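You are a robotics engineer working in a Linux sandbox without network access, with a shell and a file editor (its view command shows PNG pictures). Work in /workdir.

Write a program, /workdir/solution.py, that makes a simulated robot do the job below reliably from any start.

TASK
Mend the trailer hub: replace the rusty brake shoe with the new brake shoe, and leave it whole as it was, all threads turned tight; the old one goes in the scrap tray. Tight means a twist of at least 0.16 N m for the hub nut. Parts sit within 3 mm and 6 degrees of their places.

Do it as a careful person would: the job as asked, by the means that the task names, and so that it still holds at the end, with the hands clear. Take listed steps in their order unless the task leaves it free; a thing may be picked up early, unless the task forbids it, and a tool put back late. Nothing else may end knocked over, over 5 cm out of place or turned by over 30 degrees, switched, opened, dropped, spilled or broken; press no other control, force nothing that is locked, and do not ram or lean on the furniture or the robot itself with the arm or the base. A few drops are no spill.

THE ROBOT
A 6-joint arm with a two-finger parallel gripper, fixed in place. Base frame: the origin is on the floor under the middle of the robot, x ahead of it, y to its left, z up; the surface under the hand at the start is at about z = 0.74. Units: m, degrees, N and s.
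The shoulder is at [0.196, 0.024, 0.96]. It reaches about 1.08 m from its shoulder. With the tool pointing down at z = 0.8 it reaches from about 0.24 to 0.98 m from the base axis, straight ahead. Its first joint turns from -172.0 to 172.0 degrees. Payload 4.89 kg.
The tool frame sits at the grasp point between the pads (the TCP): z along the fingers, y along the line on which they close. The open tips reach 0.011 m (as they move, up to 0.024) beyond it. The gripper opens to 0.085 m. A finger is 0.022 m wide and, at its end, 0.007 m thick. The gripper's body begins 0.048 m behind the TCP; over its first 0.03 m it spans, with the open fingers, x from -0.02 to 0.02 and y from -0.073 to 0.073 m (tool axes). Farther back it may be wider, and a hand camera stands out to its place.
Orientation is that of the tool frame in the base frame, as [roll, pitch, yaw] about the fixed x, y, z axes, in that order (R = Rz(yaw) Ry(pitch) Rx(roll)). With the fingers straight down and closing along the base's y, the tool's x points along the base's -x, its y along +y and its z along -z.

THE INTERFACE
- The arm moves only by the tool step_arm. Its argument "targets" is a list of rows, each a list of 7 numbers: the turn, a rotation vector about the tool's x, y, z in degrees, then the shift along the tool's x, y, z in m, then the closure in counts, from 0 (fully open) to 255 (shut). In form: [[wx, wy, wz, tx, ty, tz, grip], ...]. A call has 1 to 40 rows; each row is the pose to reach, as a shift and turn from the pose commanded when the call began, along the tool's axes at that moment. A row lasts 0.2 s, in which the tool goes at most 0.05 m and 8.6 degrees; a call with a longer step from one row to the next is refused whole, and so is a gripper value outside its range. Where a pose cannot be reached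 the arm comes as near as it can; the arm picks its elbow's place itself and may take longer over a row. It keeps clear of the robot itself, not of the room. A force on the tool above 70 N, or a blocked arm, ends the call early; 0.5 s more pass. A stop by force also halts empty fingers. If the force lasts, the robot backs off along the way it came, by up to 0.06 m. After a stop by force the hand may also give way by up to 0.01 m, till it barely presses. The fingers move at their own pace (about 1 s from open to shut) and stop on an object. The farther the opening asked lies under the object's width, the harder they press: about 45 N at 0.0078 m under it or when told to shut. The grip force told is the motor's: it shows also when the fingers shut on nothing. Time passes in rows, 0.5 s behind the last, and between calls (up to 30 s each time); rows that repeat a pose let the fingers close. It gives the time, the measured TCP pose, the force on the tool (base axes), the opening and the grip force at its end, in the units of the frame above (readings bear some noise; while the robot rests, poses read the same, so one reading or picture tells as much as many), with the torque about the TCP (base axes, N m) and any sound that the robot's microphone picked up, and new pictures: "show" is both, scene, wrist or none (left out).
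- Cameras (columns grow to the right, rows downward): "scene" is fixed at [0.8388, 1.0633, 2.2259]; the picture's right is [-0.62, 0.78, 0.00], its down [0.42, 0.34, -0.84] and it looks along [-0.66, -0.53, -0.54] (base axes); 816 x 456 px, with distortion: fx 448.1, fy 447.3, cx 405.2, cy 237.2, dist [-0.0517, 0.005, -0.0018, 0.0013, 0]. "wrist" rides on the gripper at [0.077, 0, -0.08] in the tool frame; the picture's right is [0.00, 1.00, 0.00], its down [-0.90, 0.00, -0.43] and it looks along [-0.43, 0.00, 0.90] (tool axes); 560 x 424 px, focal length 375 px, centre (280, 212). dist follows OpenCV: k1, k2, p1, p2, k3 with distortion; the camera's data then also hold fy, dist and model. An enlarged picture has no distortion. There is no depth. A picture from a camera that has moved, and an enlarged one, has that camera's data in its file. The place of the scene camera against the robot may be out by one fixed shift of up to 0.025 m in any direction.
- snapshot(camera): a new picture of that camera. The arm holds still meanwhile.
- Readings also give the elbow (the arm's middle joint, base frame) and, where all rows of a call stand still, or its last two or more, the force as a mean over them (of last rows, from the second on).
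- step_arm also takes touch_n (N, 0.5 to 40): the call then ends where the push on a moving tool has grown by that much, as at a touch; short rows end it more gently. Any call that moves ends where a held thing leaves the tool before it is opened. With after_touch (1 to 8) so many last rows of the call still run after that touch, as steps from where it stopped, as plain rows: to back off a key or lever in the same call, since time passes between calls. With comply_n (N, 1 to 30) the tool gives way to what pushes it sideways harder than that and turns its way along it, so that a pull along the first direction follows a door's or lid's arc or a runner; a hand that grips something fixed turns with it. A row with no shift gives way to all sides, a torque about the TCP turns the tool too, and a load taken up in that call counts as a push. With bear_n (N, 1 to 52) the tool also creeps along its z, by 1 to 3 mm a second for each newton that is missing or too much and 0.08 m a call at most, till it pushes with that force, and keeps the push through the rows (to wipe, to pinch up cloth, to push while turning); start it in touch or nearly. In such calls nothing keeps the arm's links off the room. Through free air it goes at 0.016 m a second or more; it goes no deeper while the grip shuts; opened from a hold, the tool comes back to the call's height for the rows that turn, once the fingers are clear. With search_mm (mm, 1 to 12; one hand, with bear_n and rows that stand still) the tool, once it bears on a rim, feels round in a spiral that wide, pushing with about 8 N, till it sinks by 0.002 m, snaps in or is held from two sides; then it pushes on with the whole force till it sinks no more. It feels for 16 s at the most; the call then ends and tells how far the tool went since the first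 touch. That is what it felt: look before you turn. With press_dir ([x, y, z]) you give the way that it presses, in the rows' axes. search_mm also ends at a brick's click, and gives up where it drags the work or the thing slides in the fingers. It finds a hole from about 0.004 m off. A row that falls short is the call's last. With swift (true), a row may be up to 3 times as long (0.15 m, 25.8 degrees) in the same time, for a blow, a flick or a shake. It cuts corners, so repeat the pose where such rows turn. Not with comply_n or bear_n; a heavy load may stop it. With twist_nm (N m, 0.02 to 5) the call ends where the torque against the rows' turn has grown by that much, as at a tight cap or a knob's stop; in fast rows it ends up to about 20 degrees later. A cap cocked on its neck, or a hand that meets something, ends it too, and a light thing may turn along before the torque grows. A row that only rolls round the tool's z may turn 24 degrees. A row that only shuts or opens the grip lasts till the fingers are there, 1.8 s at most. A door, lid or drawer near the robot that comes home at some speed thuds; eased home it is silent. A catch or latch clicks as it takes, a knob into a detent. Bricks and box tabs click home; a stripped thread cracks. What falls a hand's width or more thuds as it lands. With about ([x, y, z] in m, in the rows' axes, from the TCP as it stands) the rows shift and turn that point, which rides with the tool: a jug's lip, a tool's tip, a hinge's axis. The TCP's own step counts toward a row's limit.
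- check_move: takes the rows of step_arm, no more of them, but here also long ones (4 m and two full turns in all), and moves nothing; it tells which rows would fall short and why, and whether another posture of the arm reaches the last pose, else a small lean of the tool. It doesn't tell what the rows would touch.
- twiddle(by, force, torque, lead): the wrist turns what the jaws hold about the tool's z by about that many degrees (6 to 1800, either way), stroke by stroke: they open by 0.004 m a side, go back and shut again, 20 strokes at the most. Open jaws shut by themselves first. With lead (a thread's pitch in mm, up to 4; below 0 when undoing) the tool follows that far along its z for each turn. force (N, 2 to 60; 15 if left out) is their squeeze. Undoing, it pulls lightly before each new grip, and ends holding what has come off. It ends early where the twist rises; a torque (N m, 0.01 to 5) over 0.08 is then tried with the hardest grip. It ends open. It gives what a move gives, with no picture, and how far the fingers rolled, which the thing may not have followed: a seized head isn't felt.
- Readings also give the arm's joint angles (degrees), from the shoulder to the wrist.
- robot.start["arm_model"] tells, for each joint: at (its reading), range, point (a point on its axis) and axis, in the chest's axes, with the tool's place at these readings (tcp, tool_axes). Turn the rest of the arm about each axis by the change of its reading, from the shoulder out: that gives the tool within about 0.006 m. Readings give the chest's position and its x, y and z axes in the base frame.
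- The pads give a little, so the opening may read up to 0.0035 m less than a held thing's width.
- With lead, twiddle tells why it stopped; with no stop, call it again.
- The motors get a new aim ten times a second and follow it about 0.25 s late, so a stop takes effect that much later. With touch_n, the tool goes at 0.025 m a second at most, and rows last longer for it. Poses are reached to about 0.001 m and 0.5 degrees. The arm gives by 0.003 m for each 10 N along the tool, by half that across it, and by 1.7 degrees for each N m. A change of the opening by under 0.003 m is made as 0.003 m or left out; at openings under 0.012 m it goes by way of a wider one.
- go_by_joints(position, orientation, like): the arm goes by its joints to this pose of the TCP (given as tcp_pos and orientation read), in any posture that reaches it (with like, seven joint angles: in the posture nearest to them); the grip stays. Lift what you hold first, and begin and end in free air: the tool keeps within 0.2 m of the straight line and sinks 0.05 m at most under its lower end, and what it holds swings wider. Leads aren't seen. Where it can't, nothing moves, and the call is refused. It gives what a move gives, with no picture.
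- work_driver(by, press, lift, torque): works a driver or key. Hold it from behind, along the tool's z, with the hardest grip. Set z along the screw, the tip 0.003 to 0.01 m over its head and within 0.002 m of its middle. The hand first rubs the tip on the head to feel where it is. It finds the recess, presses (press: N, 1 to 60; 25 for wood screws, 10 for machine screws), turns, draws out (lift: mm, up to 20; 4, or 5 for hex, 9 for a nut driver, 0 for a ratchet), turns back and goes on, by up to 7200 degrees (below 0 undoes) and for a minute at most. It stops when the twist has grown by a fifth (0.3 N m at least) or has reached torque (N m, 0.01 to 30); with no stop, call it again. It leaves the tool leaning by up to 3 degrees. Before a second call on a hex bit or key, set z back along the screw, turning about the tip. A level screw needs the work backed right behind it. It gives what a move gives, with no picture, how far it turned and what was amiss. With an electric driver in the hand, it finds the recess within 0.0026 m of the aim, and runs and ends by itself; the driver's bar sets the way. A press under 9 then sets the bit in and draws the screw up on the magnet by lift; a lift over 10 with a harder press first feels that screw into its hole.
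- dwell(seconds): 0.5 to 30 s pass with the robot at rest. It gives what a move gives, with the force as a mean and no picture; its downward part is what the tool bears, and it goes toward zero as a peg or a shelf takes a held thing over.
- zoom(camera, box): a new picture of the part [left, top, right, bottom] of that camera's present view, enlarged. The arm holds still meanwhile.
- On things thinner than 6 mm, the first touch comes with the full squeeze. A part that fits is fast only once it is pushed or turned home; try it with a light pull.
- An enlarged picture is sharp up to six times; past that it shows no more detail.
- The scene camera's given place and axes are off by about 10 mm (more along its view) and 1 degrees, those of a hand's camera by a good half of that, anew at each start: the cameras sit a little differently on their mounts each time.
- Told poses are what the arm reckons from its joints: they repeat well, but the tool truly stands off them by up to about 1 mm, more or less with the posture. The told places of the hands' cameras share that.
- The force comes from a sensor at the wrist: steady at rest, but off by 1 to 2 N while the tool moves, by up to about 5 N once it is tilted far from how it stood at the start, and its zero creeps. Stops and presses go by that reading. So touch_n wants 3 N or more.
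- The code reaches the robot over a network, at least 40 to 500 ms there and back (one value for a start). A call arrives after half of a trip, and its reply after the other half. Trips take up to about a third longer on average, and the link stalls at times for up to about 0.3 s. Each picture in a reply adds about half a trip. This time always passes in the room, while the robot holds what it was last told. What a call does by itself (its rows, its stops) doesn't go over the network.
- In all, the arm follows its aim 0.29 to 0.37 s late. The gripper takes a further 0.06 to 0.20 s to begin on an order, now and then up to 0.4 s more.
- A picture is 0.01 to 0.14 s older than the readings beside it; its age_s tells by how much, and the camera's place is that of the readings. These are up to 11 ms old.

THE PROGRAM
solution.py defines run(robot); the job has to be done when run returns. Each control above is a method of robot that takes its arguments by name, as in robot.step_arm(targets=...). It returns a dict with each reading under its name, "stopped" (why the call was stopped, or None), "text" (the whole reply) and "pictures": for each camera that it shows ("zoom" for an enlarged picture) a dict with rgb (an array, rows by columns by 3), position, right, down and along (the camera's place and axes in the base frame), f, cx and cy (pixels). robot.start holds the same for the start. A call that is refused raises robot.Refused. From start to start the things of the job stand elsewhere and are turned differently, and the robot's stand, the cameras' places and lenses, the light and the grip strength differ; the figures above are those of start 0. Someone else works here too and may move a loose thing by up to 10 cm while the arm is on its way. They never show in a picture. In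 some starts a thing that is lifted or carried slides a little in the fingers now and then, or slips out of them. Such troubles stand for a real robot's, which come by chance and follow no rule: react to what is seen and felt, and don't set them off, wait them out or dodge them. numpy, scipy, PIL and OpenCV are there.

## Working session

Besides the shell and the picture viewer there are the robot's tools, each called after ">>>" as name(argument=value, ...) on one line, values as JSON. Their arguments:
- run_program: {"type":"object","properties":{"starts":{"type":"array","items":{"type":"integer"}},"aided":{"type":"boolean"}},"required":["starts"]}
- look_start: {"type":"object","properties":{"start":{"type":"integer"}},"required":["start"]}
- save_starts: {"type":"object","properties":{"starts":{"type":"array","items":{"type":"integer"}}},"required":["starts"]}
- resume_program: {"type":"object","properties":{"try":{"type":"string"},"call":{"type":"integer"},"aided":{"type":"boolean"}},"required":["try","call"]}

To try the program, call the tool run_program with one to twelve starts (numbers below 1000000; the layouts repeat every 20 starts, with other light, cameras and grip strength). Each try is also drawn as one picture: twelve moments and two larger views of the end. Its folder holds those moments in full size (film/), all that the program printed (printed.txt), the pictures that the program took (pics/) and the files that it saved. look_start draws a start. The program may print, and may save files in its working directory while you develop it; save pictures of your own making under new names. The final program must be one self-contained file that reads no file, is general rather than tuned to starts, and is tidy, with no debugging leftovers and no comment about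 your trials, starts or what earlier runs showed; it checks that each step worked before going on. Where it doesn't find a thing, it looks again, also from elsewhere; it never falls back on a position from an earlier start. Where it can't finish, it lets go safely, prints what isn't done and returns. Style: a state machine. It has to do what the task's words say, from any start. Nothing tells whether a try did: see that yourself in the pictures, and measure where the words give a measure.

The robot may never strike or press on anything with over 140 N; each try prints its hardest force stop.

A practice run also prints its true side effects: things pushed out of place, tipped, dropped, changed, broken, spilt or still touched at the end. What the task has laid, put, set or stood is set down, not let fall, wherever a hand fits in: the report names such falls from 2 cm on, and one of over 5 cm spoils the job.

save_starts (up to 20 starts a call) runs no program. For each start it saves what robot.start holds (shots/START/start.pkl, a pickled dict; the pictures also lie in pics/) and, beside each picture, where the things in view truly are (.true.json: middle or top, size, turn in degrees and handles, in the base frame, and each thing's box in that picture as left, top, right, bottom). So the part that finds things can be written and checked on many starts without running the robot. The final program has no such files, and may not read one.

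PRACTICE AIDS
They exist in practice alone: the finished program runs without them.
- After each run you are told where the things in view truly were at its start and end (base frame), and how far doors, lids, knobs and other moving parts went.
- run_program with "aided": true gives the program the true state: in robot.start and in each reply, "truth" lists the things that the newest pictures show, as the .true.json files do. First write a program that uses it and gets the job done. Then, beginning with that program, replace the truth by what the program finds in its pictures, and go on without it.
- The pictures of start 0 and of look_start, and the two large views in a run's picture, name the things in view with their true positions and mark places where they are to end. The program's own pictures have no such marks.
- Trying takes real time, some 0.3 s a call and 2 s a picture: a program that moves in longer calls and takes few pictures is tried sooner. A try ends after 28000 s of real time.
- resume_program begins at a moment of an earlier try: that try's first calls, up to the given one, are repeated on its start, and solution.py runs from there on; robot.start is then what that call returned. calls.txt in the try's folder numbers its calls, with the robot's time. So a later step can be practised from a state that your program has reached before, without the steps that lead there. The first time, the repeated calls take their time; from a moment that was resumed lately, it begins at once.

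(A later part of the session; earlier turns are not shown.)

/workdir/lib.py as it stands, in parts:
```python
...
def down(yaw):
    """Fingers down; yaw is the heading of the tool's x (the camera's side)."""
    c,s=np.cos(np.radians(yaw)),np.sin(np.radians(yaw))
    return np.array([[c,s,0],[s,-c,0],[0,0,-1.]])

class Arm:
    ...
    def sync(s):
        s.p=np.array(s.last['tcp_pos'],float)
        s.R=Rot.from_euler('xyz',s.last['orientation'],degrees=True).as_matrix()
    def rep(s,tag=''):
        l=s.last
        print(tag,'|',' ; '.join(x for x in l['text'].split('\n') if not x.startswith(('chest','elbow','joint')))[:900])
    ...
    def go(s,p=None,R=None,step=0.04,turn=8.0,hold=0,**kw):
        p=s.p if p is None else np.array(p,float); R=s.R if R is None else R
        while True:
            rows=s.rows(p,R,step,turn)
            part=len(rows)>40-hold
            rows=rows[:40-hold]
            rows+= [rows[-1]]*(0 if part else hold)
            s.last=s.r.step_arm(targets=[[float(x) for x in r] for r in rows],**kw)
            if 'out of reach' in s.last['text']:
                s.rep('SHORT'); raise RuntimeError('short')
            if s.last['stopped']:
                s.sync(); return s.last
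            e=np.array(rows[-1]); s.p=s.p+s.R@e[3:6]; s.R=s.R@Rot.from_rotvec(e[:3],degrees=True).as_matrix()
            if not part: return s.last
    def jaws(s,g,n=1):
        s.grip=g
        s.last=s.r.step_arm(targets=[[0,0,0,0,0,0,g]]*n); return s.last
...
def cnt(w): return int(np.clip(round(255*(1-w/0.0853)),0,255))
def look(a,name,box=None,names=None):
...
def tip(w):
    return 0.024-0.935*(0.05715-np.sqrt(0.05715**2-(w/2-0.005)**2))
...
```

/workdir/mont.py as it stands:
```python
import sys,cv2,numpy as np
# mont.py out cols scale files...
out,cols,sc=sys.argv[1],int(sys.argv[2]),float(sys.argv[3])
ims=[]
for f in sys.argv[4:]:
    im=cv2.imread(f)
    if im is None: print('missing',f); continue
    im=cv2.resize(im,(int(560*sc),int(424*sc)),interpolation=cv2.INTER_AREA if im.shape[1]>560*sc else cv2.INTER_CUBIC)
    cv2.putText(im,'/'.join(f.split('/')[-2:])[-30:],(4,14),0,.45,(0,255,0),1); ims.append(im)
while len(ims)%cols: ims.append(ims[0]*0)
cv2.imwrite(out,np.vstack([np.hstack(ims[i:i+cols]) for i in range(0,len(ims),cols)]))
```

```bash
cd /workdir/runs/009_start0; cat printed.txt | cut -c1-300; python3 ../../mont.py ../../m.png 3 1 a1z.png a3z.png a5z.png a7.png a8.png a9.png; tail -1 calls.txt
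```

```text
lift | t: 185.1 ; tcp_pos: [0.2694, -0.6702, 0.9269] ; orientation: [179.9, -0.5, -110.2] ; force: [0.5, -0.5, -1.7] ; wrist_torque: [0.06, 0.07, 0.0] ; grip_width: 0.03 ; gripper_force: 44.3
   T {'name': 'hub nut', 'centre': [0.27, -0.67, 0.909], 'size': [0.03, 0.035, 0.016], 'yaw': -20.0, 'tilt': 2, 'foot_top_z': [0.901, 0.918]}
up | t: 186.4 ; tcp_pos: [0.2696, -0.6703, 0.9904] ; orientation: [179.9, -0.5, -110.2] ; force: [0.5, -0.1, -0.6] ; wrist_torque: [-0.01, 0.07, 0.0] ; grip_width: 0.03 ; gripper_force: 44.7
over | t: 193.1 ; tcp_pos: [0.2004, -0.5243, 0.7799] ; orientation: [-179.9, 0.2, 89.8] ; force: [1.0, -0.4, 0.4] ; wrist_torque: [0.05, 0.15, 0.01] ; grip_width: 0.03 ; gripper_force: 44.8
set | t: 194.5 ; tcp_pos: [0.1998, -0.5254, 0.7723] ; orientation: [-179.9, 0.2, 89.8] ; force: [1.1, 1.1, 1.8] ; wrist_torque: [-0.12, 0.15, 0.01] ; grip_width: 0.03 ; gripper_force: 45.3 ; stopped in row 1: the force on the tool changed by as much as was asked; the commanded pose now lies on the r
   T {'name': 'thrust washer', 'centre': [0.27, -0.67, 0.866], 'size': [0.038, 0.038, 0.006], 'yaw': -180.0, 'tilt': 0, 'foot_top_z': [0.863, 0.869]}
   T {'name': 'hub nut', 'centre': [0.2, -0.527, 0.753], 'size': [0.03, 0.035, 0.016], 'yaw': 180.0, 'tilt': 0, 'foot_top_z': [0.745, 0.761]}
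 | t: 202.4 ; tcp_pos: [0.2705, -0.67, 0.8862] ; orientation: [-179.9, 0.2, 89.8] ; force: [0.6, -0.5, 0.6] ; wrist_torque: [0.05, 0.09, 0.02] ; grip_width: 0.05 ; gripper_force: 0.0
grip washer | t: 204.7 ; tcp_pos: [0.2705, -0.6699, 0.8862] ; orientation: [-179.9, 0.2, 89.8] ; force: [0.7, -0.2, 0.7] ; mean force: [0.83, -0.17, 0.7] ; wrist_torque: [0.02, 0.1, 0.02] ; grip_width: 0.0381 ; gripper_force: 43.5
lift | t: 206.8 ; tcp_pos: [0.2709, -0.67, 0.9164] ; orientation: [-179.9, 0.2, 89.8] ; force: [1.1, 0.7, -0.8] ; wrist_torque: [-0.11, 0.16, -0.01] ; grip_width: 0.0381 ; gripper_force: 43.2
   T {'name': 'thrust washer', 'centre': [0.271, -0.67, 0.896], 'size': [0.038, 0.038, 0.006], 'yaw': -180.0, 'tilt': 0, 'foot_top_z': [0.893, 0.899]}
up | t: 208.1 ; tcp_pos: [0.2708, -0.6701, 0.9898] ; orientation: [-179.9, 0.2, 89.8] ; force: [1.3, 0.1, -0.6] ; wrist_torque: [-0.02, 0.18, 0.0] ; grip_width: 0.0381 ; gripper_force: 43.4
over | t: 212.0 ; tcp_pos: [0.4516, -0.7589, 0.7761] ; orientation: [179.9, -0.2, 90.3] ; force: [-0.2, -0.3, -0.5] ; wrist_torque: [0.03, -0.03, 0.02] ; grip_width: 0.0381 ; gripper_force: 43.1
set | t: 213.3 ; tcp_pos: [0.4515, -0.7588, 0.7683] ; orientation: [179.9, -0.2, 90.3] ; force: [1.9, -0.5, 0.5] ; wrist_torque: [-0.02, 0.27, 0.02] ; grip_width: 0.0381 ; gripper_force: 43.2 ; stopped in row 1: the force on the tool changed by as much as was asked; the commanded pose now lies on th
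   T {'name': 'small bearing', 'centre': [0.27, -0.67, 0.855], 'size': [0.047, 0.047, 0.015], 'yaw': -180.0, 'tilt': 0, 'foot_top_z': [0.848, 0.863]}
   T {'name': 'thrust washer', 'centre': [0.451, -0.759, 0.748], 'size': [0.038, 0.038, 0.006], 'yaw': -180.0, 'tilt': 0, 'foot_top_z': [0.745, 0.751]}
 | t: 221.3 ; tcp_pos: [0.2702, -0.6694, 0.8759] ; orientation: [179.9, -0.2, 90.3] ; force: [0.3, 0.0, -0.7] ; wrist_torque: [-0.02, 0.05, 0.03] ; grip_width: 0.0597 ; gripper_force: 0.1
grip bearing | t: 223.6 ; tcp_pos: [0.2701, -0.6694, 0.876] ; orientation: [179.9, -0.2, 90.3] ; force: [0.4, 0.0, -0.2] ; mean force: [0.39, 0.0, -0.39] ; wrist_torque: [-0.01, 0.06, 0.0] ; grip_width: 0.0467 ; gripper_force: 43.1
lift | t: 224.5 ; tcp_pos: [0.2701, -0.6694, 0.876] ; orientation: [179.9, -0.2, 90.3] ; force: [0.5, -0.7, -11.0] ; wrist_torque: [-0.06, 0.07, 0.02] ; grip_width: 0.0467 ; gripper_force: 43.7
lift | t: 225.5 ; tcp_pos: [0.2701, -0.6698, 0.8849] ; orientation: [179.9, -0.1, 90.3] ; force: [0.6, 0.3, -2.1] ; wrist_torque: [-0.06, 0.09, 0.01] ; grip_width: 0.0467 ; gripper_force: 42.9
lift | t: 226.4 ; tcp_pos: [0.2703, -0.6698, 0.8879] ; orientation: [179.9, -0.2, 90.3] ; force: [0.3, 0.1, -1.1] ; wrist_torque: [-0.04, 0.03, 0.0] ; grip_width: 0.0467 ; gripper_force: 43.2
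lift | t: 227.4 ; tcp_pos: [0.2703, -0.6701, 0.892] ; orientation: [179.9, -0.2, 90.3] ; force: [0.7, 0.1, -1.2] ; wrist_torque: [-0.04, 0.09, 0.01] ; grip_width: 0.0467 ; gripper_force: 43.6
lift | t: 229.5 ; tcp_pos: [0.2704, -0.6699, 0.9222] ; orientation: [179.9, -0.2, 90.3] ; force: [1.1, -0.1, -1.4] ; wrist_torque: [-0.01, 0.16, 0.02] ; grip_width: 0.0467 ; gripper_force: 43.3
   T {'name': 'brake drum', 'centre': [0.27, -0.67, 0.815], 'size': [0.172, 0.172, 0.077], 'yaw': -180.0, 'tilt': 0, 'foot_top_z': [0.777, 0.854]}
   T {'name': 'small bearing', 'centre': [0.27, -0.67, 0.901], 'size': [0.047, 0.047, 0.015], 'yaw': 180.0, 'tilt': 0, 'foot_top_z': [0.894, 0.909]}
up | t: 230.8 ; tcp_pos: [0.2696, -0.6693, 0.9901] ; orientation: [179.9, -0.2, 90.3] ; force: [0.9, 0.3, -1.0] ; wrist_torque: [-0.05, 0.13, 0.0] ; grip_width: 0.0467 ; gripper_force: 43.0
over | t: 234.9 ; tcp_pos: [0.5499, -0.7599, 0.7812] ; orientation: [-179.9, 0.0, 90.0] ; force: [0.6, -0.3, -0.7] ; wrist_torque: [0.02, 0.07, 0.02] ; grip_width: 0.0 ; gripper_force: 33.0
set | t: 236.5 ; tcp_pos: [0.5495, -0.7598, 0.7689] ; orientation: [-179.9, 0.0, 89.9] ; force: [0.9, -0.3, 0.9] ; wrist_torque: [-0.02, 0.08, 0.02] ; grip_width: 0.0 ; gripper_force: 32.7 ; stopped in row 1: the force on the tool changed by as much as was asked; the commanded pose now lies on the r
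SHORT | t: 240.4 ; tcp_pos: [0.55, -0.7588, 0.9163] ; orientation: [-180.0, 0.2, 90.0] ; force: [0.0, -0.3, -0.2] ; wrist_torque: [0.04, 0.0, 0.02] ; grip_width: 0.0599 ; gripper_force: 0.0 ; out of reach, approached as far as the arm can: row 5 (row 5: joint 3 at its end (1 is at the shoulder); sho
Traceback (most recent call last):
  File "solution.py", line 108, in run
    put(a,[.55,-.76],.752+tip(.047),.06)
    ~~~^^^^^^^^^^^^^^^^^^^^^^^^^^^^^^^^^
  File "solution.py", line 89, in put
    a.jaws(cnt(open_w)); a.go([*xy,.99])
                         ~~~~^^^^^^^^^^^
  File "solution.py", line 34, in go
    s.rep('SHORT'); raise RuntimeError('short')
                    ^^^^^^^^^^^^^^^^^^^^^^^^^^^
RuntimeError: short
missing a5z.png
missing a7.png
missing a8.png
missing a9.png
90 240.4 s step_arm[ WARN:0@0.018] global loadsave.cpp:275 findDecoder imread_('a5z.png'): can't open/read file: check file path/integrity
[ WARN:0@0.018] global loadsave.cpp:275 findDecoder imread_('a7.png'): can't open/read file: check file path/integrity
[ WARN:0@0.018] global loadsave.cpp:275 findDecoder imread_('a8.png'): can't open/read file: check file path/integrity
[ WARN:0@0.018] global loadsave.cpp:275 findDecoder imread_('a9.png'): can't open/read file: check file path/integrity
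```

View /workdir/m.png

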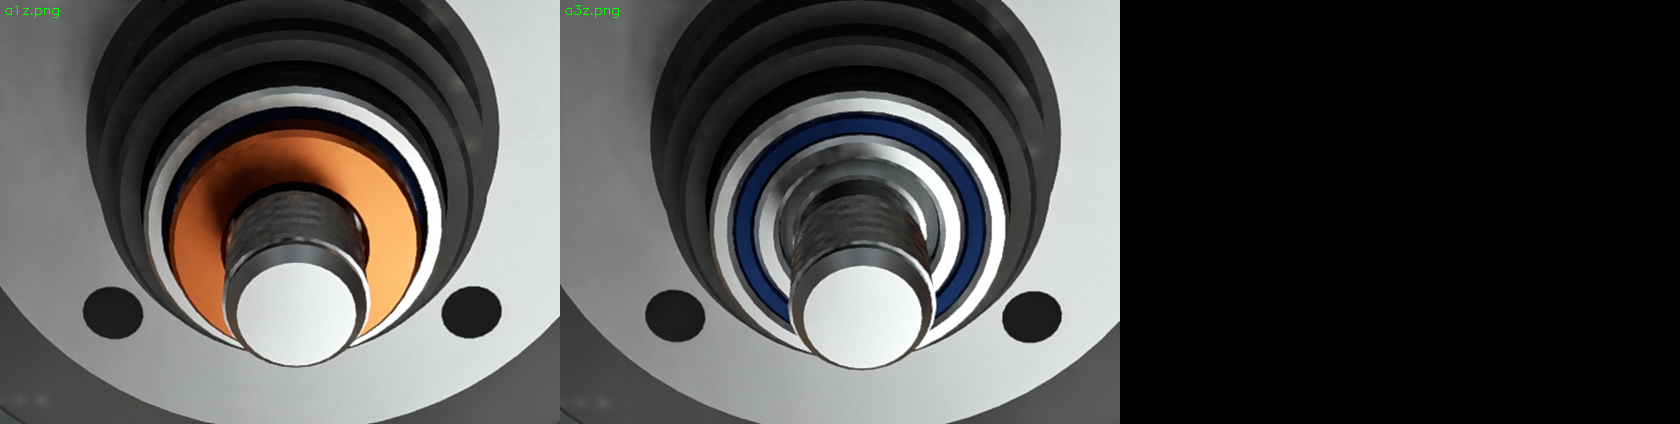

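```bash
cd /workdir; python3 - <<'E'
s=open('lib.py').read()
s=s.replace("""            if s.last['stopped']:
                s.sync(); return s.last
            e=""","""            if s.last['stopped']:
                s.rep('STOP'); s.sync(); return s.last
            e=""")
open('lib.py','w').write(s)
E
cat > e1.py <<'E'
def run(robot):
    a=Arm(robot); a.grip=0
    H=np.array([.27,-.67,0])
    a.go([.45,-.72,.93],down(90)); look(a,'b0',names=False)
    a.go(H+[0,0,.95]); look(a,'a5',names=['bear','drum']);look(a,'a5z',[187,141,373,282],False)
    a.jaws(0)
    a.go(H+[0,0,.828+tip(.064)]); a.rep()
    a.jaws(255); a.rep('grip drum')
    look(a,'a6',names=['drum'])
    for k in range(4):
        a.go(a.p+[0,0,.004]); a.rep('lift')
    a.go(a.p+[0,0,.105],step=.01); a.rep('lift'); look(a,'a7',names=['drum'])
    a.go([.05,-.72,a.p[2]],step=.02)
    a.go([.05,-.72,.83],step=.02); a.rep()
    a.go([.05,-.72,.80],touch_n=10); a.rep('set')
    a.jaws(0); a.go([.05,-.72,.99])
    a.go(H+[0,0,.95]); look(a,'a8')
    a.go(H+[0,0.0,.95],down(0)); look(a,'a9',names=False)
    a.go(H+[0,0.0,.95],down(90))
E
cat lib.py e1.py > solution.py
```

```text
(no output)
```

>>> resume_program(try="runs/009_start0", call=90, aided=true)

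```text
start 0: the program ran to its end; ended at 272 s after 25 calls; force stops 0; side effects: none; picture: runs/010_start0/film.png
truly, at the start (base frame, m): brake shoe middle [0.447, -0.616, 0.761], turned 171.0 degrees; brake drum middle [0.27, -0.67, 0.815], turned -180.0 degrees; dust cap middle [0.27, -0.67, 0.87], turned -180.0 degrees; shoe scrap top [0.605, -0.595, 0.749], turned 180.0 degrees; stub axle stand middle [0.27, -0.67, 0.816], turned 180.0 degrees; brake pan middle [0.27, -0.65, 0.746], turned 180.0 degrees
truly, at the end (base frame, m): brake shoe middle [0.318, -0.67, 0.791], turned 0.0 degrees; steady spring middle [0.33, -0.67, 0.799], turned -180.0 degrees; return spring middle [0.27, -0.629, 0.794], turned -180.0 degrees; brake shoe middle [0.447, -0.616, 0.761], turned 171.0 degrees; steady spring middle [0.21, -0.67, 0.799], turned -180.0 degrees; return spring middle [0.27, -0.711, 0.794], turned -180.0 degrees; large bearing middle [0.27, -0.67, 0.79], turned -180.0 degrees; spacer tube middle [0.27, -0.67, 0.823], turned -180.0 degrees; brake drum middle [0.05, -0.721, 0.783], turned 180.0 degrees; small bearing middle [0.563, -0.764, 0.752], turned 179.0 degrees; thrust washer middle [0.451, -0.759, 0.748], turned -180.0 degrees; steady cap middle [0.33, -0.67, 0.812], turned -180.0 degrees; steady cap middle [0.21, -0.67, 0.812], turned -180.0 degrees; hub nut middle [0.2, -0.526, 0.753], turned 180.0 degrees; dust cap middle [0.1, -0.54, 0.769], turned -180.0 degrees; rusty brake shoe middle [0.222, -0.67, 0.791], turned -180.0 degrees
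 force on the tool changed by as much as was asked; the commanded pose now lies on the row's line, as far along as the tool got
   T {'name': 'brake shoe', 'centre': [0.318, -0.67, 0.791], 'size': [0.061, 0.148, 0.033], 'yaw': 0.0, 'tilt': 0, 'foot_top_z': [0.775, 0.808]}
   T {'name': 'steady spring', 'centre': [0.33, -0.67, 0.799], 'size': [0.013, 0.013, 0.013], 'yaw': -180.0, 'tilt': 0, 'foot_top_z': [0.793, 0.806]}
   T {'name': 'return spring', 'centre': [0.27, -0.629, 0.794], 'size': [0.089, 0.011, 0.021], 'yaw': -180.0, 'tilt': 0, 'foot_top_z': [0.783, 0.804]}
   T {'name': 'brake shoe', 'centre': [0.447, -0.616, 0.761], 'size': [0.061, 0.148, 0.033], 'yaw': 171.0, 'tilt': 0, 'foot_top_z': [0.745, 0.778]}
   T {'name': 'steady spring', 'centre': [0.21, -0.67, 0.799], 'size': [0.013, 0.013, 0.013], 'yaw': -180.0, 'tilt': 0, 'foot_top_z': [0.793, 0.806]}
   T {'name': 'return spring', 'centre': [0.27, -0.711, 0.794], 'size': [0.089, 0.011, 0.021], 'yaw': -180.0, 'tilt': 0, 'foot_top_z': [0.783, 0.804]}
   T {'name': 'large bearing', 'centre': [0.27, -0.67, 0.79], 'size': [0.052, 0.052, 0.015], 'yaw': -180.0, 'tilt': 0, 'foot_top_z': [0.783, 0.798]}
   T {'name': 'spacer tube', 'centre': [0.27, -0.67, 0.823], 'size': [0.033, 0.033, 0.05], 'yaw': -180.0, 'tilt': 0, 'foot_top_z': [0.798, 0.848]}
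   T {'name': 'brake drum', 'centre': [0.05, -0.721, 0.783], 'size': [0.172, 0.172, 0.077], 'yaw': 180.0, 'tilt': 0, 'foot_top_z': [0.745, 0.822]}
   T {'name': 'small bearing', 'centre': [0.563, -0.764, 0.752], 'size': [0.047, 0.047, 0.015], 'yaw': 179.0, 'tilt': 0, 'foot_top_z': [0.745, 0.76]}
   T {'name': 'thrust washer', 'centre': [0.451, -0.759, 0.748], 'size': [0.038, 0.038, 0.006], 'yaw': -180.0, 'tilt': 0, 'foot_top_z': [0.745, 0.751]}
   T {'name': 'steady cap', 'centre': [0.33, -0.67, 0.812], 'size': [0.016, 0.016, 0.01], 'yaw': -180.0, 'tilt': 0, 'foot_top_z': [0.807, 0.817]}
   T {'name': 'steady cap', 'centre': [0.21, -0.67, 0.812], 'size': [0.016, 0.016, 0.01], 'yaw': -180.0, 'tilt': 0, 'foot_top_z': [0.807, 0.817]}
   T {'name': 'hub nut', 'centre': [0.2, -0.526, 0.753], 'size': [0.03, 0.035, 0.016], 'yaw': 180.0, 'tilt': 0, 'foot_top_z': [0.745, 0.761]}
   T {'name': 'dust cap', 'centre': [0.1, -0.54, 0.769], 'size': [0.064, 0.064, 0.048], 'yaw': -180.0, 'tilt': 0, 'foot_top_z': [0.745, 0.792]}
   T {'name': 'rusty brake shoe', 'centre': [0.222, -0.67, 0.791], 'size': [0.061, 0.148, 0.033], 'yaw': -180.0, 'tilt': 0, 'foot_top_z': [0.775, 0.808]}
```

```bash
cd /workdir/runs/010_start0; cat printed.txt | cut -c1-300; python3 ../../mont.py ../../m.png 3 1 b0.png a5z.png a6.png a7.png a8.png a9.png; tail -1 calls.txt
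```

```text
   T {'name': 'brake drum', 'centre': [0.27, -0.67, 0.815], 'size': [0.172, 0.172, 0.077], 'yaw': -180.0, 'tilt': 0, 'foot_top_z': [0.777, 0.854]}
   T {'name': 'small bearing', 'centre': [0.563, -0.764, 0.752], 'size': [0.047, 0.047, 0.015], 'yaw': 179.0, 'tilt': 0, 'foot_top_z': [0.745, 0.76]}
 | t: 244.3 ; tcp_pos: [0.2703, -0.6708, 0.8458] ; orientation: [179.9, -0.1, 90.4] ; force: [0.9, 0.4, -0.3] ; wrist_torque: [-0.08, 0.13, 0.02] ; grip_width: 0.0853 ; gripper_force: 0.0
grip drum | t: 246.5 ; tcp_pos: [0.2701, -0.6709, 0.8458] ; orientation: [-179.9, 0.1, 90.3] ; force: [1.1, 0.5, -0.3] ; mean force: [0.81, 0.39, -0.32] ; wrist_torque: [-0.08, 0.15, 0.01] ; grip_width: 0.0659 ; gripper_force: 43.9
   T {'name': 'brake drum', 'centre': [0.27, -0.67, 0.815], 'size': [0.172, 0.172, 0.077], 'yaw': -180.0, 'tilt': 0, 'foot_top_z': [0.777, 0.854]}
lift | t: 247.6 ; tcp_pos: [0.2701, -0.6707, 0.8458] ; orientation: [-179.9, 0.1, 90.3] ; force: [0.6, -0.1, -10.8] ; wrist_torque: [-0.12, 0.11, 0.02] ; grip_width: 0.0659 ; gripper_force: 44.5
lift | t: 248.5 ; tcp_pos: [0.2701, -0.6709, 0.8494] ; orientation: [-179.9, 0.1, 90.3] ; force: [0.9, -0.3, -13.6] ; wrist_torque: [0.0, 0.13, 0.01] ; grip_width: 0.0659 ; gripper_force: 44.5
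lift | t: 249.4 ; tcp_pos: [0.2703, -0.6713, 0.858] ; orientation: [-179.9, 0.1, 90.3] ; force: [0.7, 0.8, -13.6] ; wrist_torque: [-0.16, 0.11, 0.01] ; grip_width: 0.0659 ; gripper_force: 44.2
lift | t: 250.4 ; tcp_pos: [0.2705, -0.6714, 0.8619] ; orientation: [-179.9, 0.1, 90.3] ; force: [0.2, 0.5, -13.5] ; wrist_torque: [-0.1, 0.04, 0.01] ; grip_width: 0.0659 ; gripper_force: 44.3
lift | t: 253.3 ; tcp_pos: [0.2709, -0.6701, 0.9667] ; orientation: [-179.9, 0.1, 90.3] ; force: [0.3, -0.2, -12.7] ; wrist_torque: [0.0, 0.03, 0.0] ; grip_width: 0.0659 ; gripper_force: 44.1
   T {'name': 'brake drum', 'centre': [0.271, -0.669, 0.936], 'size': [0.172, 0.172, 0.077], 'yaw': -180.0, 'tilt': 0, 'foot_top_z': [0.898, 0.975]}
 | t: 258.8 ; tcp_pos: [0.0505, -0.7218, 0.8303] ; orientation: [-179.9, 0.1, 90.3] ; force: [0.2, -0.5, -12.8] ; wrist_torque: [0.03, 0.02, 0.03] ; grip_width: 0.0659 ; gripper_force: 44.8
STOP | t: 260.6 ; tcp_pos: [0.0507, -0.7224, 0.8138] ; orientation: [-179.9, 0.1, 90.3] ; force: [1.5, 0.8, -11.1] ; wrist_torque: [-0.1, 0.06, 0.07] ; grip_width: 0.0659 ; gripper_force: 44.1 ; stopped in row 1: the force on the tool changed by as much as was asked; the commanded pose now lies on t
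set | t: 260.6 ; tcp_pos: [0.0507, -0.7224, 0.8138] ; orientation: [-179.9, 0.1, 90.3] ; force: [1.5, 0.8, -11.1] ; wrist_torque: [-0.1, 0.06, 0.07] ; grip_width: 0.0659 ; gripper_force: 44.1 ; stopped in row 1: the force on the tool changed by as much as was asked; the commanded pose now lies on th
   T {'name': 'brake shoe', 'centre': [0.318, -0.67, 0.791], 'size': [0.061, 0.148, 0.033], 'yaw': 0.0, 'tilt': 0, 'foot_top_z': [0.775, 0.808]}
   T {'name': 'steady spring', 'centre': [0.33, -0.67, 0.799], 'size': [0.013, 0.013, 0.013], 'yaw': -180.0, 'tilt': 0, 'foot_top_z': [0.793, 0.806]}
   T {'name': 'return spring', 'centre': [0.27, -0.629, 0.794], 'size': [0.089, 0.011, 0.021], 'yaw': -180.0, 'tilt': 0, 'foot_top_z': [0.783, 0.804]}
   T {'name': 'brake shoe', 'centre': [0.447, -0.616, 0.761], 'size': [0.061, 0.148, 0.033], 'yaw': 171.0, 'tilt': 0, 'foot_top_z': [0.745, 0.778]}
   T {'name': 'steady spring', 'centre': [0.21, -0.67, 0.799], 'size': [0.013, 0.013, 0.013], 'yaw': -180.0, 'tilt': 0, 'foot_top_z': [0.793, 0.806]}
   T {'name': 'return spring', 'centre': [0.27, -0.711, 0.794], 'size': [0.089, 0.011, 0.021], 'yaw': -180.0, 'tilt': 0, 'foot_top_z': [0.783, 0.804]}
   T {'name': 'large bearing', 'centre': [0.27, -0.67, 0.79], 'size': [0.052, 0.052, 0.015], 'yaw': -180.0, 'tilt': 0, 'foot_top_z': [0.783, 0.798]}
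   T {'name': 'spacer tube', 'centre': [0.27, -0.67, 0.823], 'size': [0.033, 0.033, 0.05], 'yaw': -180.0, 'tilt': 0, 'foot_top_z': [0.798, 0.848]}
   T {'name': 'brake drum', 'centre': [0.05, -0.721, 0.783], 'size': [0.172, 0.172, 0.077], 'yaw': 180.0, 'tilt': 0, 'foot_top_z': [0.745, 0.822]}
   T {'name': 'small bearing', 'centre': [0.563, -0.764, 0.752], 'size': [0.047, 0.047, 0.015], 'yaw': 179.0, 'tilt': 0, 'foot_top_z': [0.745, 0.76]}
   T {'name': 'thrust washer', 'centre': [0.451, -0.759, 0.748], 'size': [0.038, 0.038, 0.006], 'yaw': -180.0, 'tilt': 0, 'foot_top_z': [0.745, 0.751]}
   T {'name': 'steady cap', 'centre': [0.33, -0.67, 0.812], 'size': [0.016, 0.016, 0.01], 'yaw': -180.0, 'tilt': 0, 'foot_top_z': [0.807, 0.817]}
   T {'name': 'steady cap', 'centre': [0.21, -0.67, 0.812], 'size': [0.016, 0.016, 0.01], 'yaw': -180.0, 'tilt': 0, 'foot_top_z': [0.807, 0.817]}
   T {'name': 'hub nut', 'centre': [0.2, -0.526, 0.753], 'size': [0.03, 0.035, 0.016], 'yaw': 180.0, 'tilt': 0, 'foot_top_z': [0.745, 0.761]}
   T {'name': 'dust cap', 'centre': [0.1, -0.54, 0.769], 'size': [0.064, 0.064, 0.048], 'yaw': -180.0, 'tilt': 0, 'foot_top_z': [0.745, 0.792]}
   T {'name': 'rusty brake shoe', 'centre': [0.222, -0.67, 0.791], 'size': [0.061, 0.148, 0.033], 'yaw': -180.0, 'tilt': 0, 'foot_top_z': [0.775, 0.808]}
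115 272.2 s step_arm
```

View /workdir/m.png

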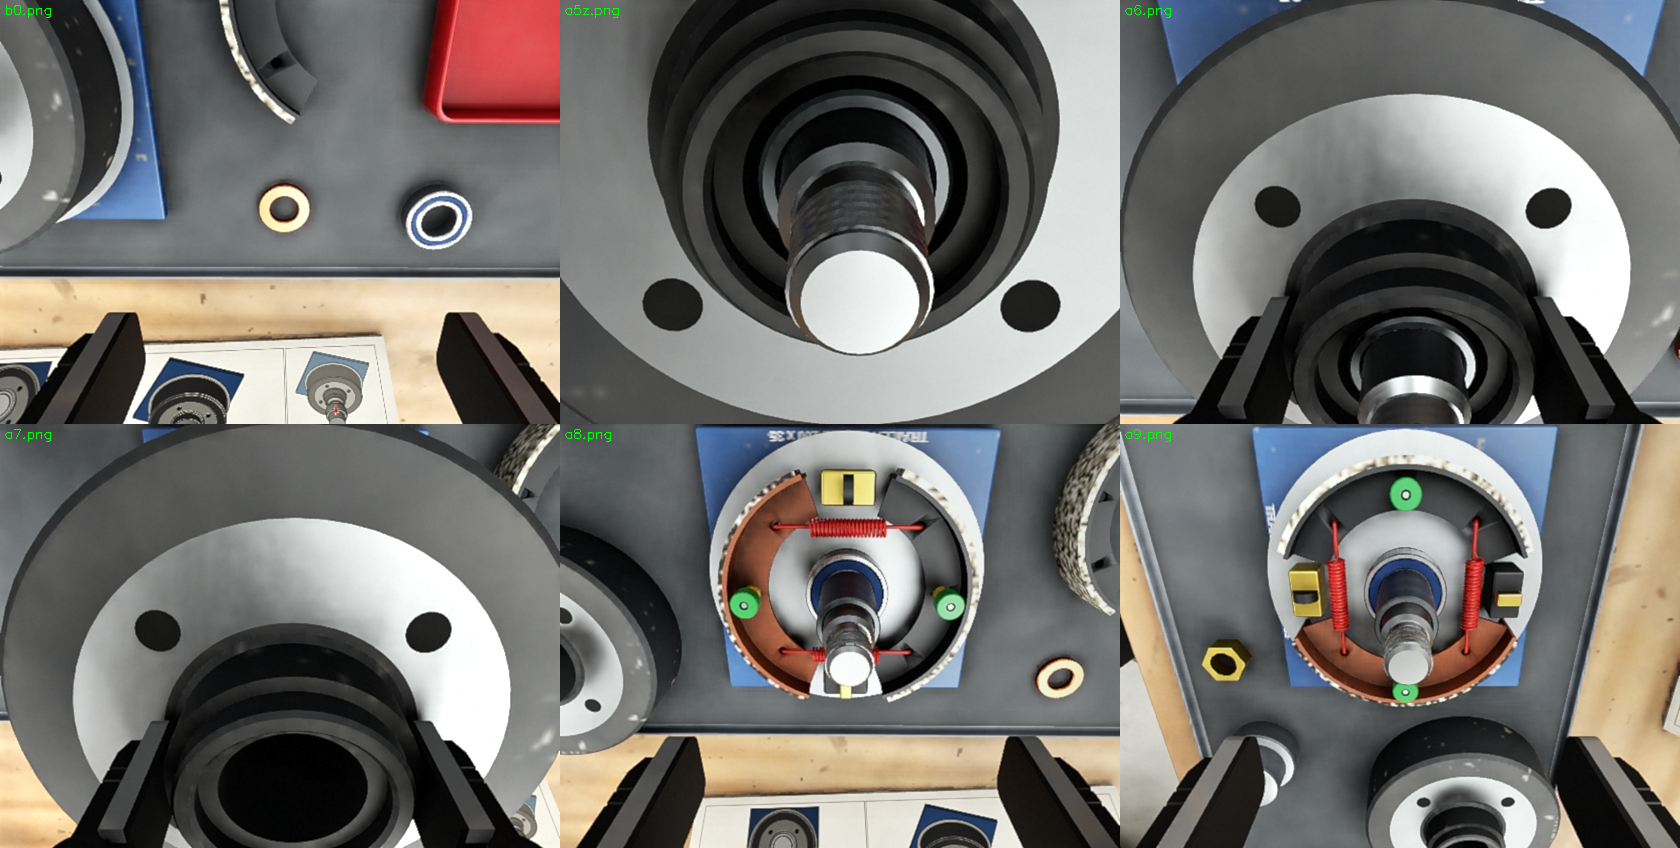

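```bash
cd /workdir; cat >> lib.py <<'E'
def zoomat(a,name,P,half=50):
    p=a.r.snapshot(camera='wrist')['pictures']['wrist']
    d=np.array(P)-p['position']; z=d@p['along']
    u=p['cx']+p['f']*(d@p['right'])/z; v=p['cy']+p['f']*(d@p['down'])/z
    hw=half*560/424
    u=np.clip(u,hw,560-hw); v=np.clip(v,half,424-half)
    return look(a,name,[int(u-hw),int(v-half),int(u+hw),int(v+half)],False)
def campose(P,yaw,tilt,dist):
    """Camera looks at P from dist, from heading yaw, its axis tilt degrees off the vertical."""
    R=down(yaw)@Rot.from_euler('y',-(tilt-25.5),degrees=True).as_matrix()
    al=R@np.array([-.4307,0,.9025])
    return np.array(P)-al*dist-R@np.array([.0774,0,-.08]),R
E
cat > e1.py <<'E'
def run(robot):
    a=Arm(robot); a.grip=0
    H=np.array([.27,-.67,0])
    a.go(H+[0,-.03,.93],down(90)); look(a,'c0',names=False)
    zoomat(a,'c1',H+[0,.041,.795],70)
    zoomat(a,'c2',H+[-.05,.03,.795],50)
    a.go(H+[0,0,.96])
    p,R=campose(H+[-.06,0,.80],90,50,.22); a.go(p,R); a.rep()
    zoomat(a,'c3',H+[-.06,0,.803],36)
    zoomat(a,'c4',H+[0,.041,.795],80)
    a.go(H+[0,0,.96],down(90))
    p,R=campose(H+[-.06,0,.80],40,45,.22); a.go(p+[0,0,.03],R);a.go(p,R); a.rep()
    zoomat(a,'c5',H+[-.06,0,.803],36)
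    zoomat(a,'c6',H+[-.043,.041,.795],36)
    look(a,'c7',names=False)
    a.go(H+[0,0,.96],down(90))
    a.go([.447,-.66,.86]); zoomat(a,'c8',[.447,-.616,.76],60)
    a.go([.447,-.66,.96]); a.go(H+[0,0,.96],down(90))
E
cat lib.py e1.py > solution.py
```

```text
(no output)
```

>>> resume_program(try="runs/010_start0", call=115, aided=true)

```text
start 0: the program ran to its end; ended at 292 s after 26 calls; force stops 0; side effects: none; picture: runs/011_start0/film.png
truly, at the start (base frame, m): brake shoe middle [0.447, -0.616, 0.761], turned 171.0 degrees; brake drum middle [0.27, -0.67, 0.815], turned -180.0 degrees; dust cap middle [0.27, -0.67, 0.87], turned -180.0 degrees; shoe scrap top [0.605, -0.595, 0.749], turned 180.0 degrees; stub axle stand middle [0.27, -0.67, 0.816], turned 180.0 degrees; brake pan middle [0.27, -0.65, 0.746], turned 180.0 degrees
truly, at the end (base frame, m): brake shoe middle [0.318, -0.67, 0.791], turned 0.0 degrees; steady spring middle [0.33, -0.67, 0.799], turned -180.0 degrees; return spring middle [0.27, -0.629, 0.794], turned -180.0 degrees; brake shoe middle [0.447, -0.616, 0.761], turned 171.0 degrees; steady spring middle [0.21, -0.67, 0.799], turned -180.0 degrees; return spring middle [0.27, -0.711, 0.794], turned -180.0 degrees; large bearing middle [0.27, -0.67, 0.79], turned -180.0 degrees; spacer tube middle [0.27, -0.67, 0.823], turned -180.0 degrees; brake drum middle [0.05, -0.721, 0.783], turned 180.0 degrees; small bearing middle [0.563, -0.764, 0.752], turned 179.0 degrees; thrust washer middle [0.451, -0.759, 0.748], turned -180.0 degrees; steady cap middle [0.33, -0.67, 0.812], turned -180.0 degrees; steady cap middle [0.21, -0.67, 0.812], turned -180.0 degrees; hub nut middle [0.2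, -0.526, 0.753], turned 180.0 degrees; dust cap middle [0.1, -0.54, 0.769], turned -180.0 degrees; rusty brake shoe middle [0.222, -0.67, 0.791], turned -180.0 degrees
 | t: 277.2 ; tcp_pos: [0.2095, -0.6045, 0.9011] ; orientation: [-179.7, 24.6, 90.4] ; force: [-0.2, -0.4, 0.8] ; wrist_torque: [0.09, -0.08, 0.02] ; grip_width: 0.0853 ; gripper_force: 0.0
 | t: 282.3 ; tcp_pos: [0.253, -0.634, 0.9058] ; orientation: [-180.0, 19.7, 40.1] ; force: [-0.6, 0.6, -0.4] ; wrist_torque: [-0.09, -0.11, 0.07] ; grip_width: 0.0853 ; gripper_force: 0.0
```

```bash
cd /workdir/runs/011_start0; python3 ../../mont.py ../../m.png 3 1.15 c?.png; tail -1 calls.txt
```

```text
141 292.4 s step_arm
```

View /workdir/m.png

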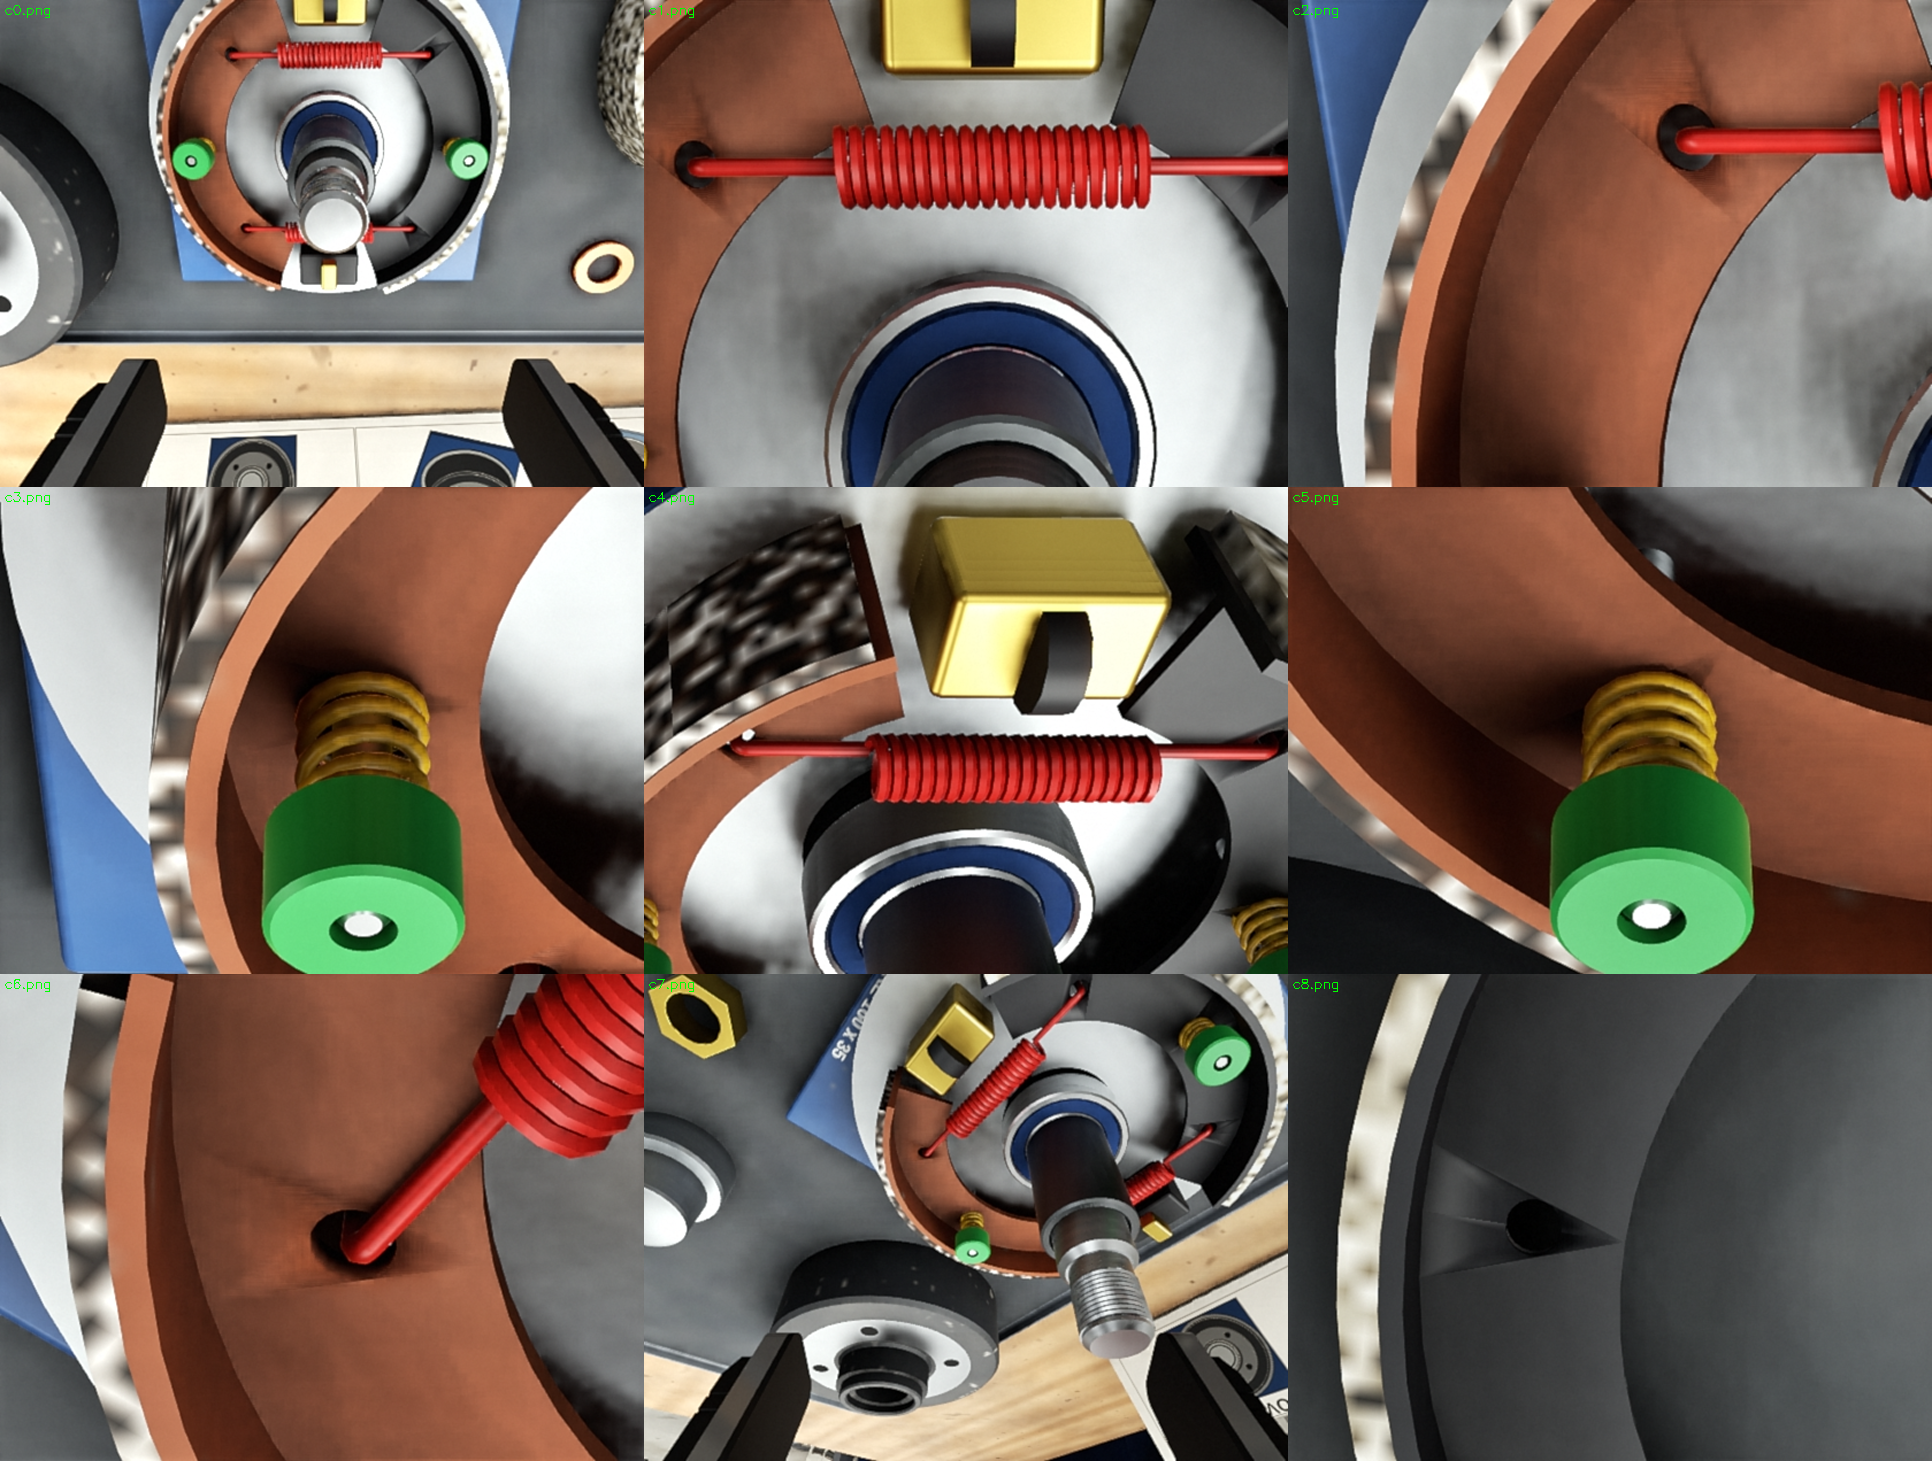

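```bash
cd /workdir; cat > e1.py <<'E'
def run(robot):
    a=Arm(robot); a.grip=0
    H=np.array([.27,-.67,0])
    P=H+[-.06,0,0]
    a.jaws(cnt(.03))
    a.go(P+[0,0,.95],down(180)); a.rep()
    a.go(P+[0,0,.84]); 
    a.go(P+[0,0,.8095+tip(.016)],touch_n=5); a.rep()
    look(a,'d0',names=False)
    a.jaws(255); a.rep('grip')
    for k in range(8):
        a.go(a.p+[0,0,.0015],hold=2); a.rep('pull')
    look(a,'d1',names=['steady'])
E
cat lib.py e1.py > solution.py
```

```text
(no output)
```

>>> resume_program(try="runs/010_start0", call=115, aided=true)

```text
start 0: the program ran to its end; ended at 293 s after 15 calls; force stops 0; side effects: steady cap b is still touched; picture: runs/012_start0/film.png
truly, at the start (base frame, m): brake shoe middle [0.447, -0.616, 0.761], turned 171.0 degrees; brake drum middle [0.27, -0.67, 0.815], turned -180.0 degrees; dust cap middle [0.27, -0.67, 0.87], turned -180.0 degrees; shoe scrap top [0.605, -0.595, 0.749], turned 180.0 degrees; stub axle stand middle [0.27, -0.67, 0.816], turned 180.0 degrees; brake pan middle [0.27, -0.65, 0.746], turned 180.0 degrees
truly, at the end (base frame, m): brake shoe middle [0.318, -0.67, 0.791], turned 0.0 degrees; return spring middle [0.27, -0.629, 0.794], turned -180.0 degrees; brake shoe middle [0.447, -0.616, 0.761], turned 171.0 degrees; steady spring middle [0.21, -0.67, 0.799], turned -180.0 degrees; return spring middle [0.27, -0.711, 0.794], turned -180.0 degrees; large bearing middle [0.27, -0.67, 0.79], turned -180.0 degrees; spacer tube middle [0.27, -0.67, 0.823], turned -180.0 degrees; brake drum middle [0.05, -0.721, 0.783], turned 180.0 degrees; small bearing middle [0.563, -0.764, 0.752], turned 179.0 degrees; thrust washer middle [0.451, -0.759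, 0.748], turned -180.0 degrees; steady cap middle [0.209, -0.67, 0.823], turned 180.0 degrees; hub nut middle [0.2, -0.526, 0.753], turned 180.0 degrees; dust cap middle [0.1, -0.54, 0.769], turned -180.0 degrees; rusty brake shoe middle [0.222, -0.67, 0.791], turned -180.0 degrees; shoe scrap top [0.605, -0.595, 0.749], turned -180.0 degrees; stub axle stand middle [0.27, -0.67, 0.816], turned -180.0 degrees
; orientation: [-179.9, 0.0, 179.9] ; force: [0.8, -0.2, -0.3] ; wrist_torque: [0.02, 0.1, 0.01] ; grip_width: 0.0308 ; gripper_force: 0.0
grip | t: 281.6 ; tcp_pos: [0.2098, -0.67, 0.8339] ; orientation: [-180.0, 0.0, -179.6] ; force: [0.6, 3.1, -0.6] ; mean force: [0.7, 2.25, -0.55] ; wrist_torque: [-0.04, 0.12, 0.02] ; grip_width: 0.0159 ; gripper_force: 44.2
pull | t: 283.0 ; tcp_pos: [0.2098, -0.6699, 0.8339] ; orientation: [-179.9, 0.0, -179.6] ; force: [0.8, 0.9, -3.9] ; mean force: [0.8, 0.97, -3.51] ; wrist_torque: [-0.1, 0.11, 0.02] ; grip_width: 0.0159 ; gripper_force: 44.3
pull | t: 284.3 ; tcp_pos: [0.2098, -0.6699, 0.8339] ; orientation: [-179.9, 0.0, -179.6] ; force: [0.5, 0.6, -9.7] ; mean force: [0.77, 0.32, -8.96] ; wrist_torque: [-0.11, 0.08, 0.03] ; grip_width: 0.0159 ; gripper_force: 45.0
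pull | t: 285.7 ; tcp_pos: [0.2098, -0.6699, 0.8339] ; orientation: [-179.9, 0.0, -179.6] ; force: [0.4, 0.9, -12.9] ; mean force: [0.61, 0.78, -12.65] ; wrist_torque: [-0.09, 0.09, 0.03] ; grip_width: 0.0159 ; gripper_force: 44.8
pull | t: 287.0 ; tcp_pos: [0.2098, -0.6699, 0.8339] ; orientation: [-179.9, 0.0, -179.6] ; force: [0.2, 1.0, -19.2] ; mean force: [0.5, 0.7, -18.27] ; wrist_torque: [-0.09, 0.1, 0.02] ; grip_width: 0.0159 ; gripper_force: 45.3
pull | t: 288.4 ; tcp_pos: [0.2092, -0.67, 0.8413] ; orientation: [-179.9, 0.0, -179.6] ; force: [0.1, -0.4, -0.4] ; mean force: [0.2, 0.57, -1.8] ; wrist_torque: [0.05, 0.01, 0.01] ; grip_width: 0.0159 ; gripper_force: 45.0 ; heard: pop
pull | t: 289.7 ; tcp_pos: [0.2092, -0.6703, 0.8424] ; orientation: [-179.9, 0.0, -179.6] ; force: [1.1, -0.7, -0.9] ; mean force: [0.83, -0.63, -0.71] ; wrist_torque: [0.08, 0.13, 0.0] ; grip_width: 0.0159 ; gripper_force: 44.8
pull | t: 291.1 ; tcp_pos: [0.2092, -0.67, 0.8446] ; orientation: [-179.9, 0.0, -179.6] ; force: [0.1, -0.7, -0.5] ; mean force: [0.11, -0.61, -0.5] ; wrist_torque: [0.09, 0.02, 0.01] ; grip_width: 0.0159 ; gripper_force: 44.9
pull | t: 292.4 ; tcp_pos: [0.2092, -0.6701, 0.8455] ; orientation: [-179.9, 0.0, -179.6] ; force: [0.8, -0.5, -0.6] ; mean force: [0.55, -0.47, -0.63] ; wrist_torque: [0.05, 0.11, 0.01] ; grip_width: 0.0159 ; gripper_force: 44.8
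   T {'name': 'steady spring', 'centre': [0.21, -0.67, 0.799], 'size': [0.013, 0.013, 0.013], 'yaw': -180.0, 'tilt': 0, 'foot_top_z': [0.793, 0.806]}
   T {'name': 'steady cap', 'centre': [0.209, -0.67, 0.823], 'size': [0.016, 0.016, 0.01], 'yaw': 180.0, 'tilt': 0, 'foot_top_z': [0.818, 0.828]}
```

```bash
cd /workdir; cat > ortho.py <<'E'
import pickle,sys,cv2,numpy as np
def ortho(p,c,z,half,res):
    n=int(2*half/res); g=(np.arange(n)-n/2+.5)*res
    X,Y=np.meshgrid(c[0]+g,c[1]-g)
    d=np.stack([X,Y,np.full_like(X,z)],-1)-p['position']
    w=d@p['along']
    u=p['cx']+p['f']*(d@p['right'])/w-.5; v=p['cy']+p['f']*(d@p['down'])/w-.5
    return cv2.remap(p['rgb'],u.astype('f4'),v.astype('f4'),cv2.INTER_CUBIC)[:,:,::-1].copy()
def grid(im,half,res,step=.01):
    n=im.shape[0]
    for k in range(-int(half/step),int(half/step)+1):
        q=int(n/2+k*step/res)
        o=im.copy(); cv2.line(o,(q,0),(q,n),(255,255,0),1); cv2.line(o,(0,q),(n,q),(255,255,0),1)
        im=cv2.addWeighted(im,.7,o,.3,0)
        cv2.putText(im,str(int(k*step*1000)),(q,10),0,.35,(0,255,255),1);cv2.putText(im,str(int(-k*step*1000)),(0,q),0,.35,(0,255,255),1)
    return im
if __name__=='__main__':
    z=float(sys.argv[1]); ims=[]
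    for f in sys.argv[2:]:
        p=pickle.load(open(f,'rb'))[0]
        ims.append(grid(ortho(p,(.27,-.67),z,.1,.00022),.1,.00022))
    cv2.imwrite('m.png',np.hstack(ims))
E
python3 ortho.py .80 runs/010_start0/a8.pkl runs/010_start0/a9.pkl
```

```text
(no output)
```

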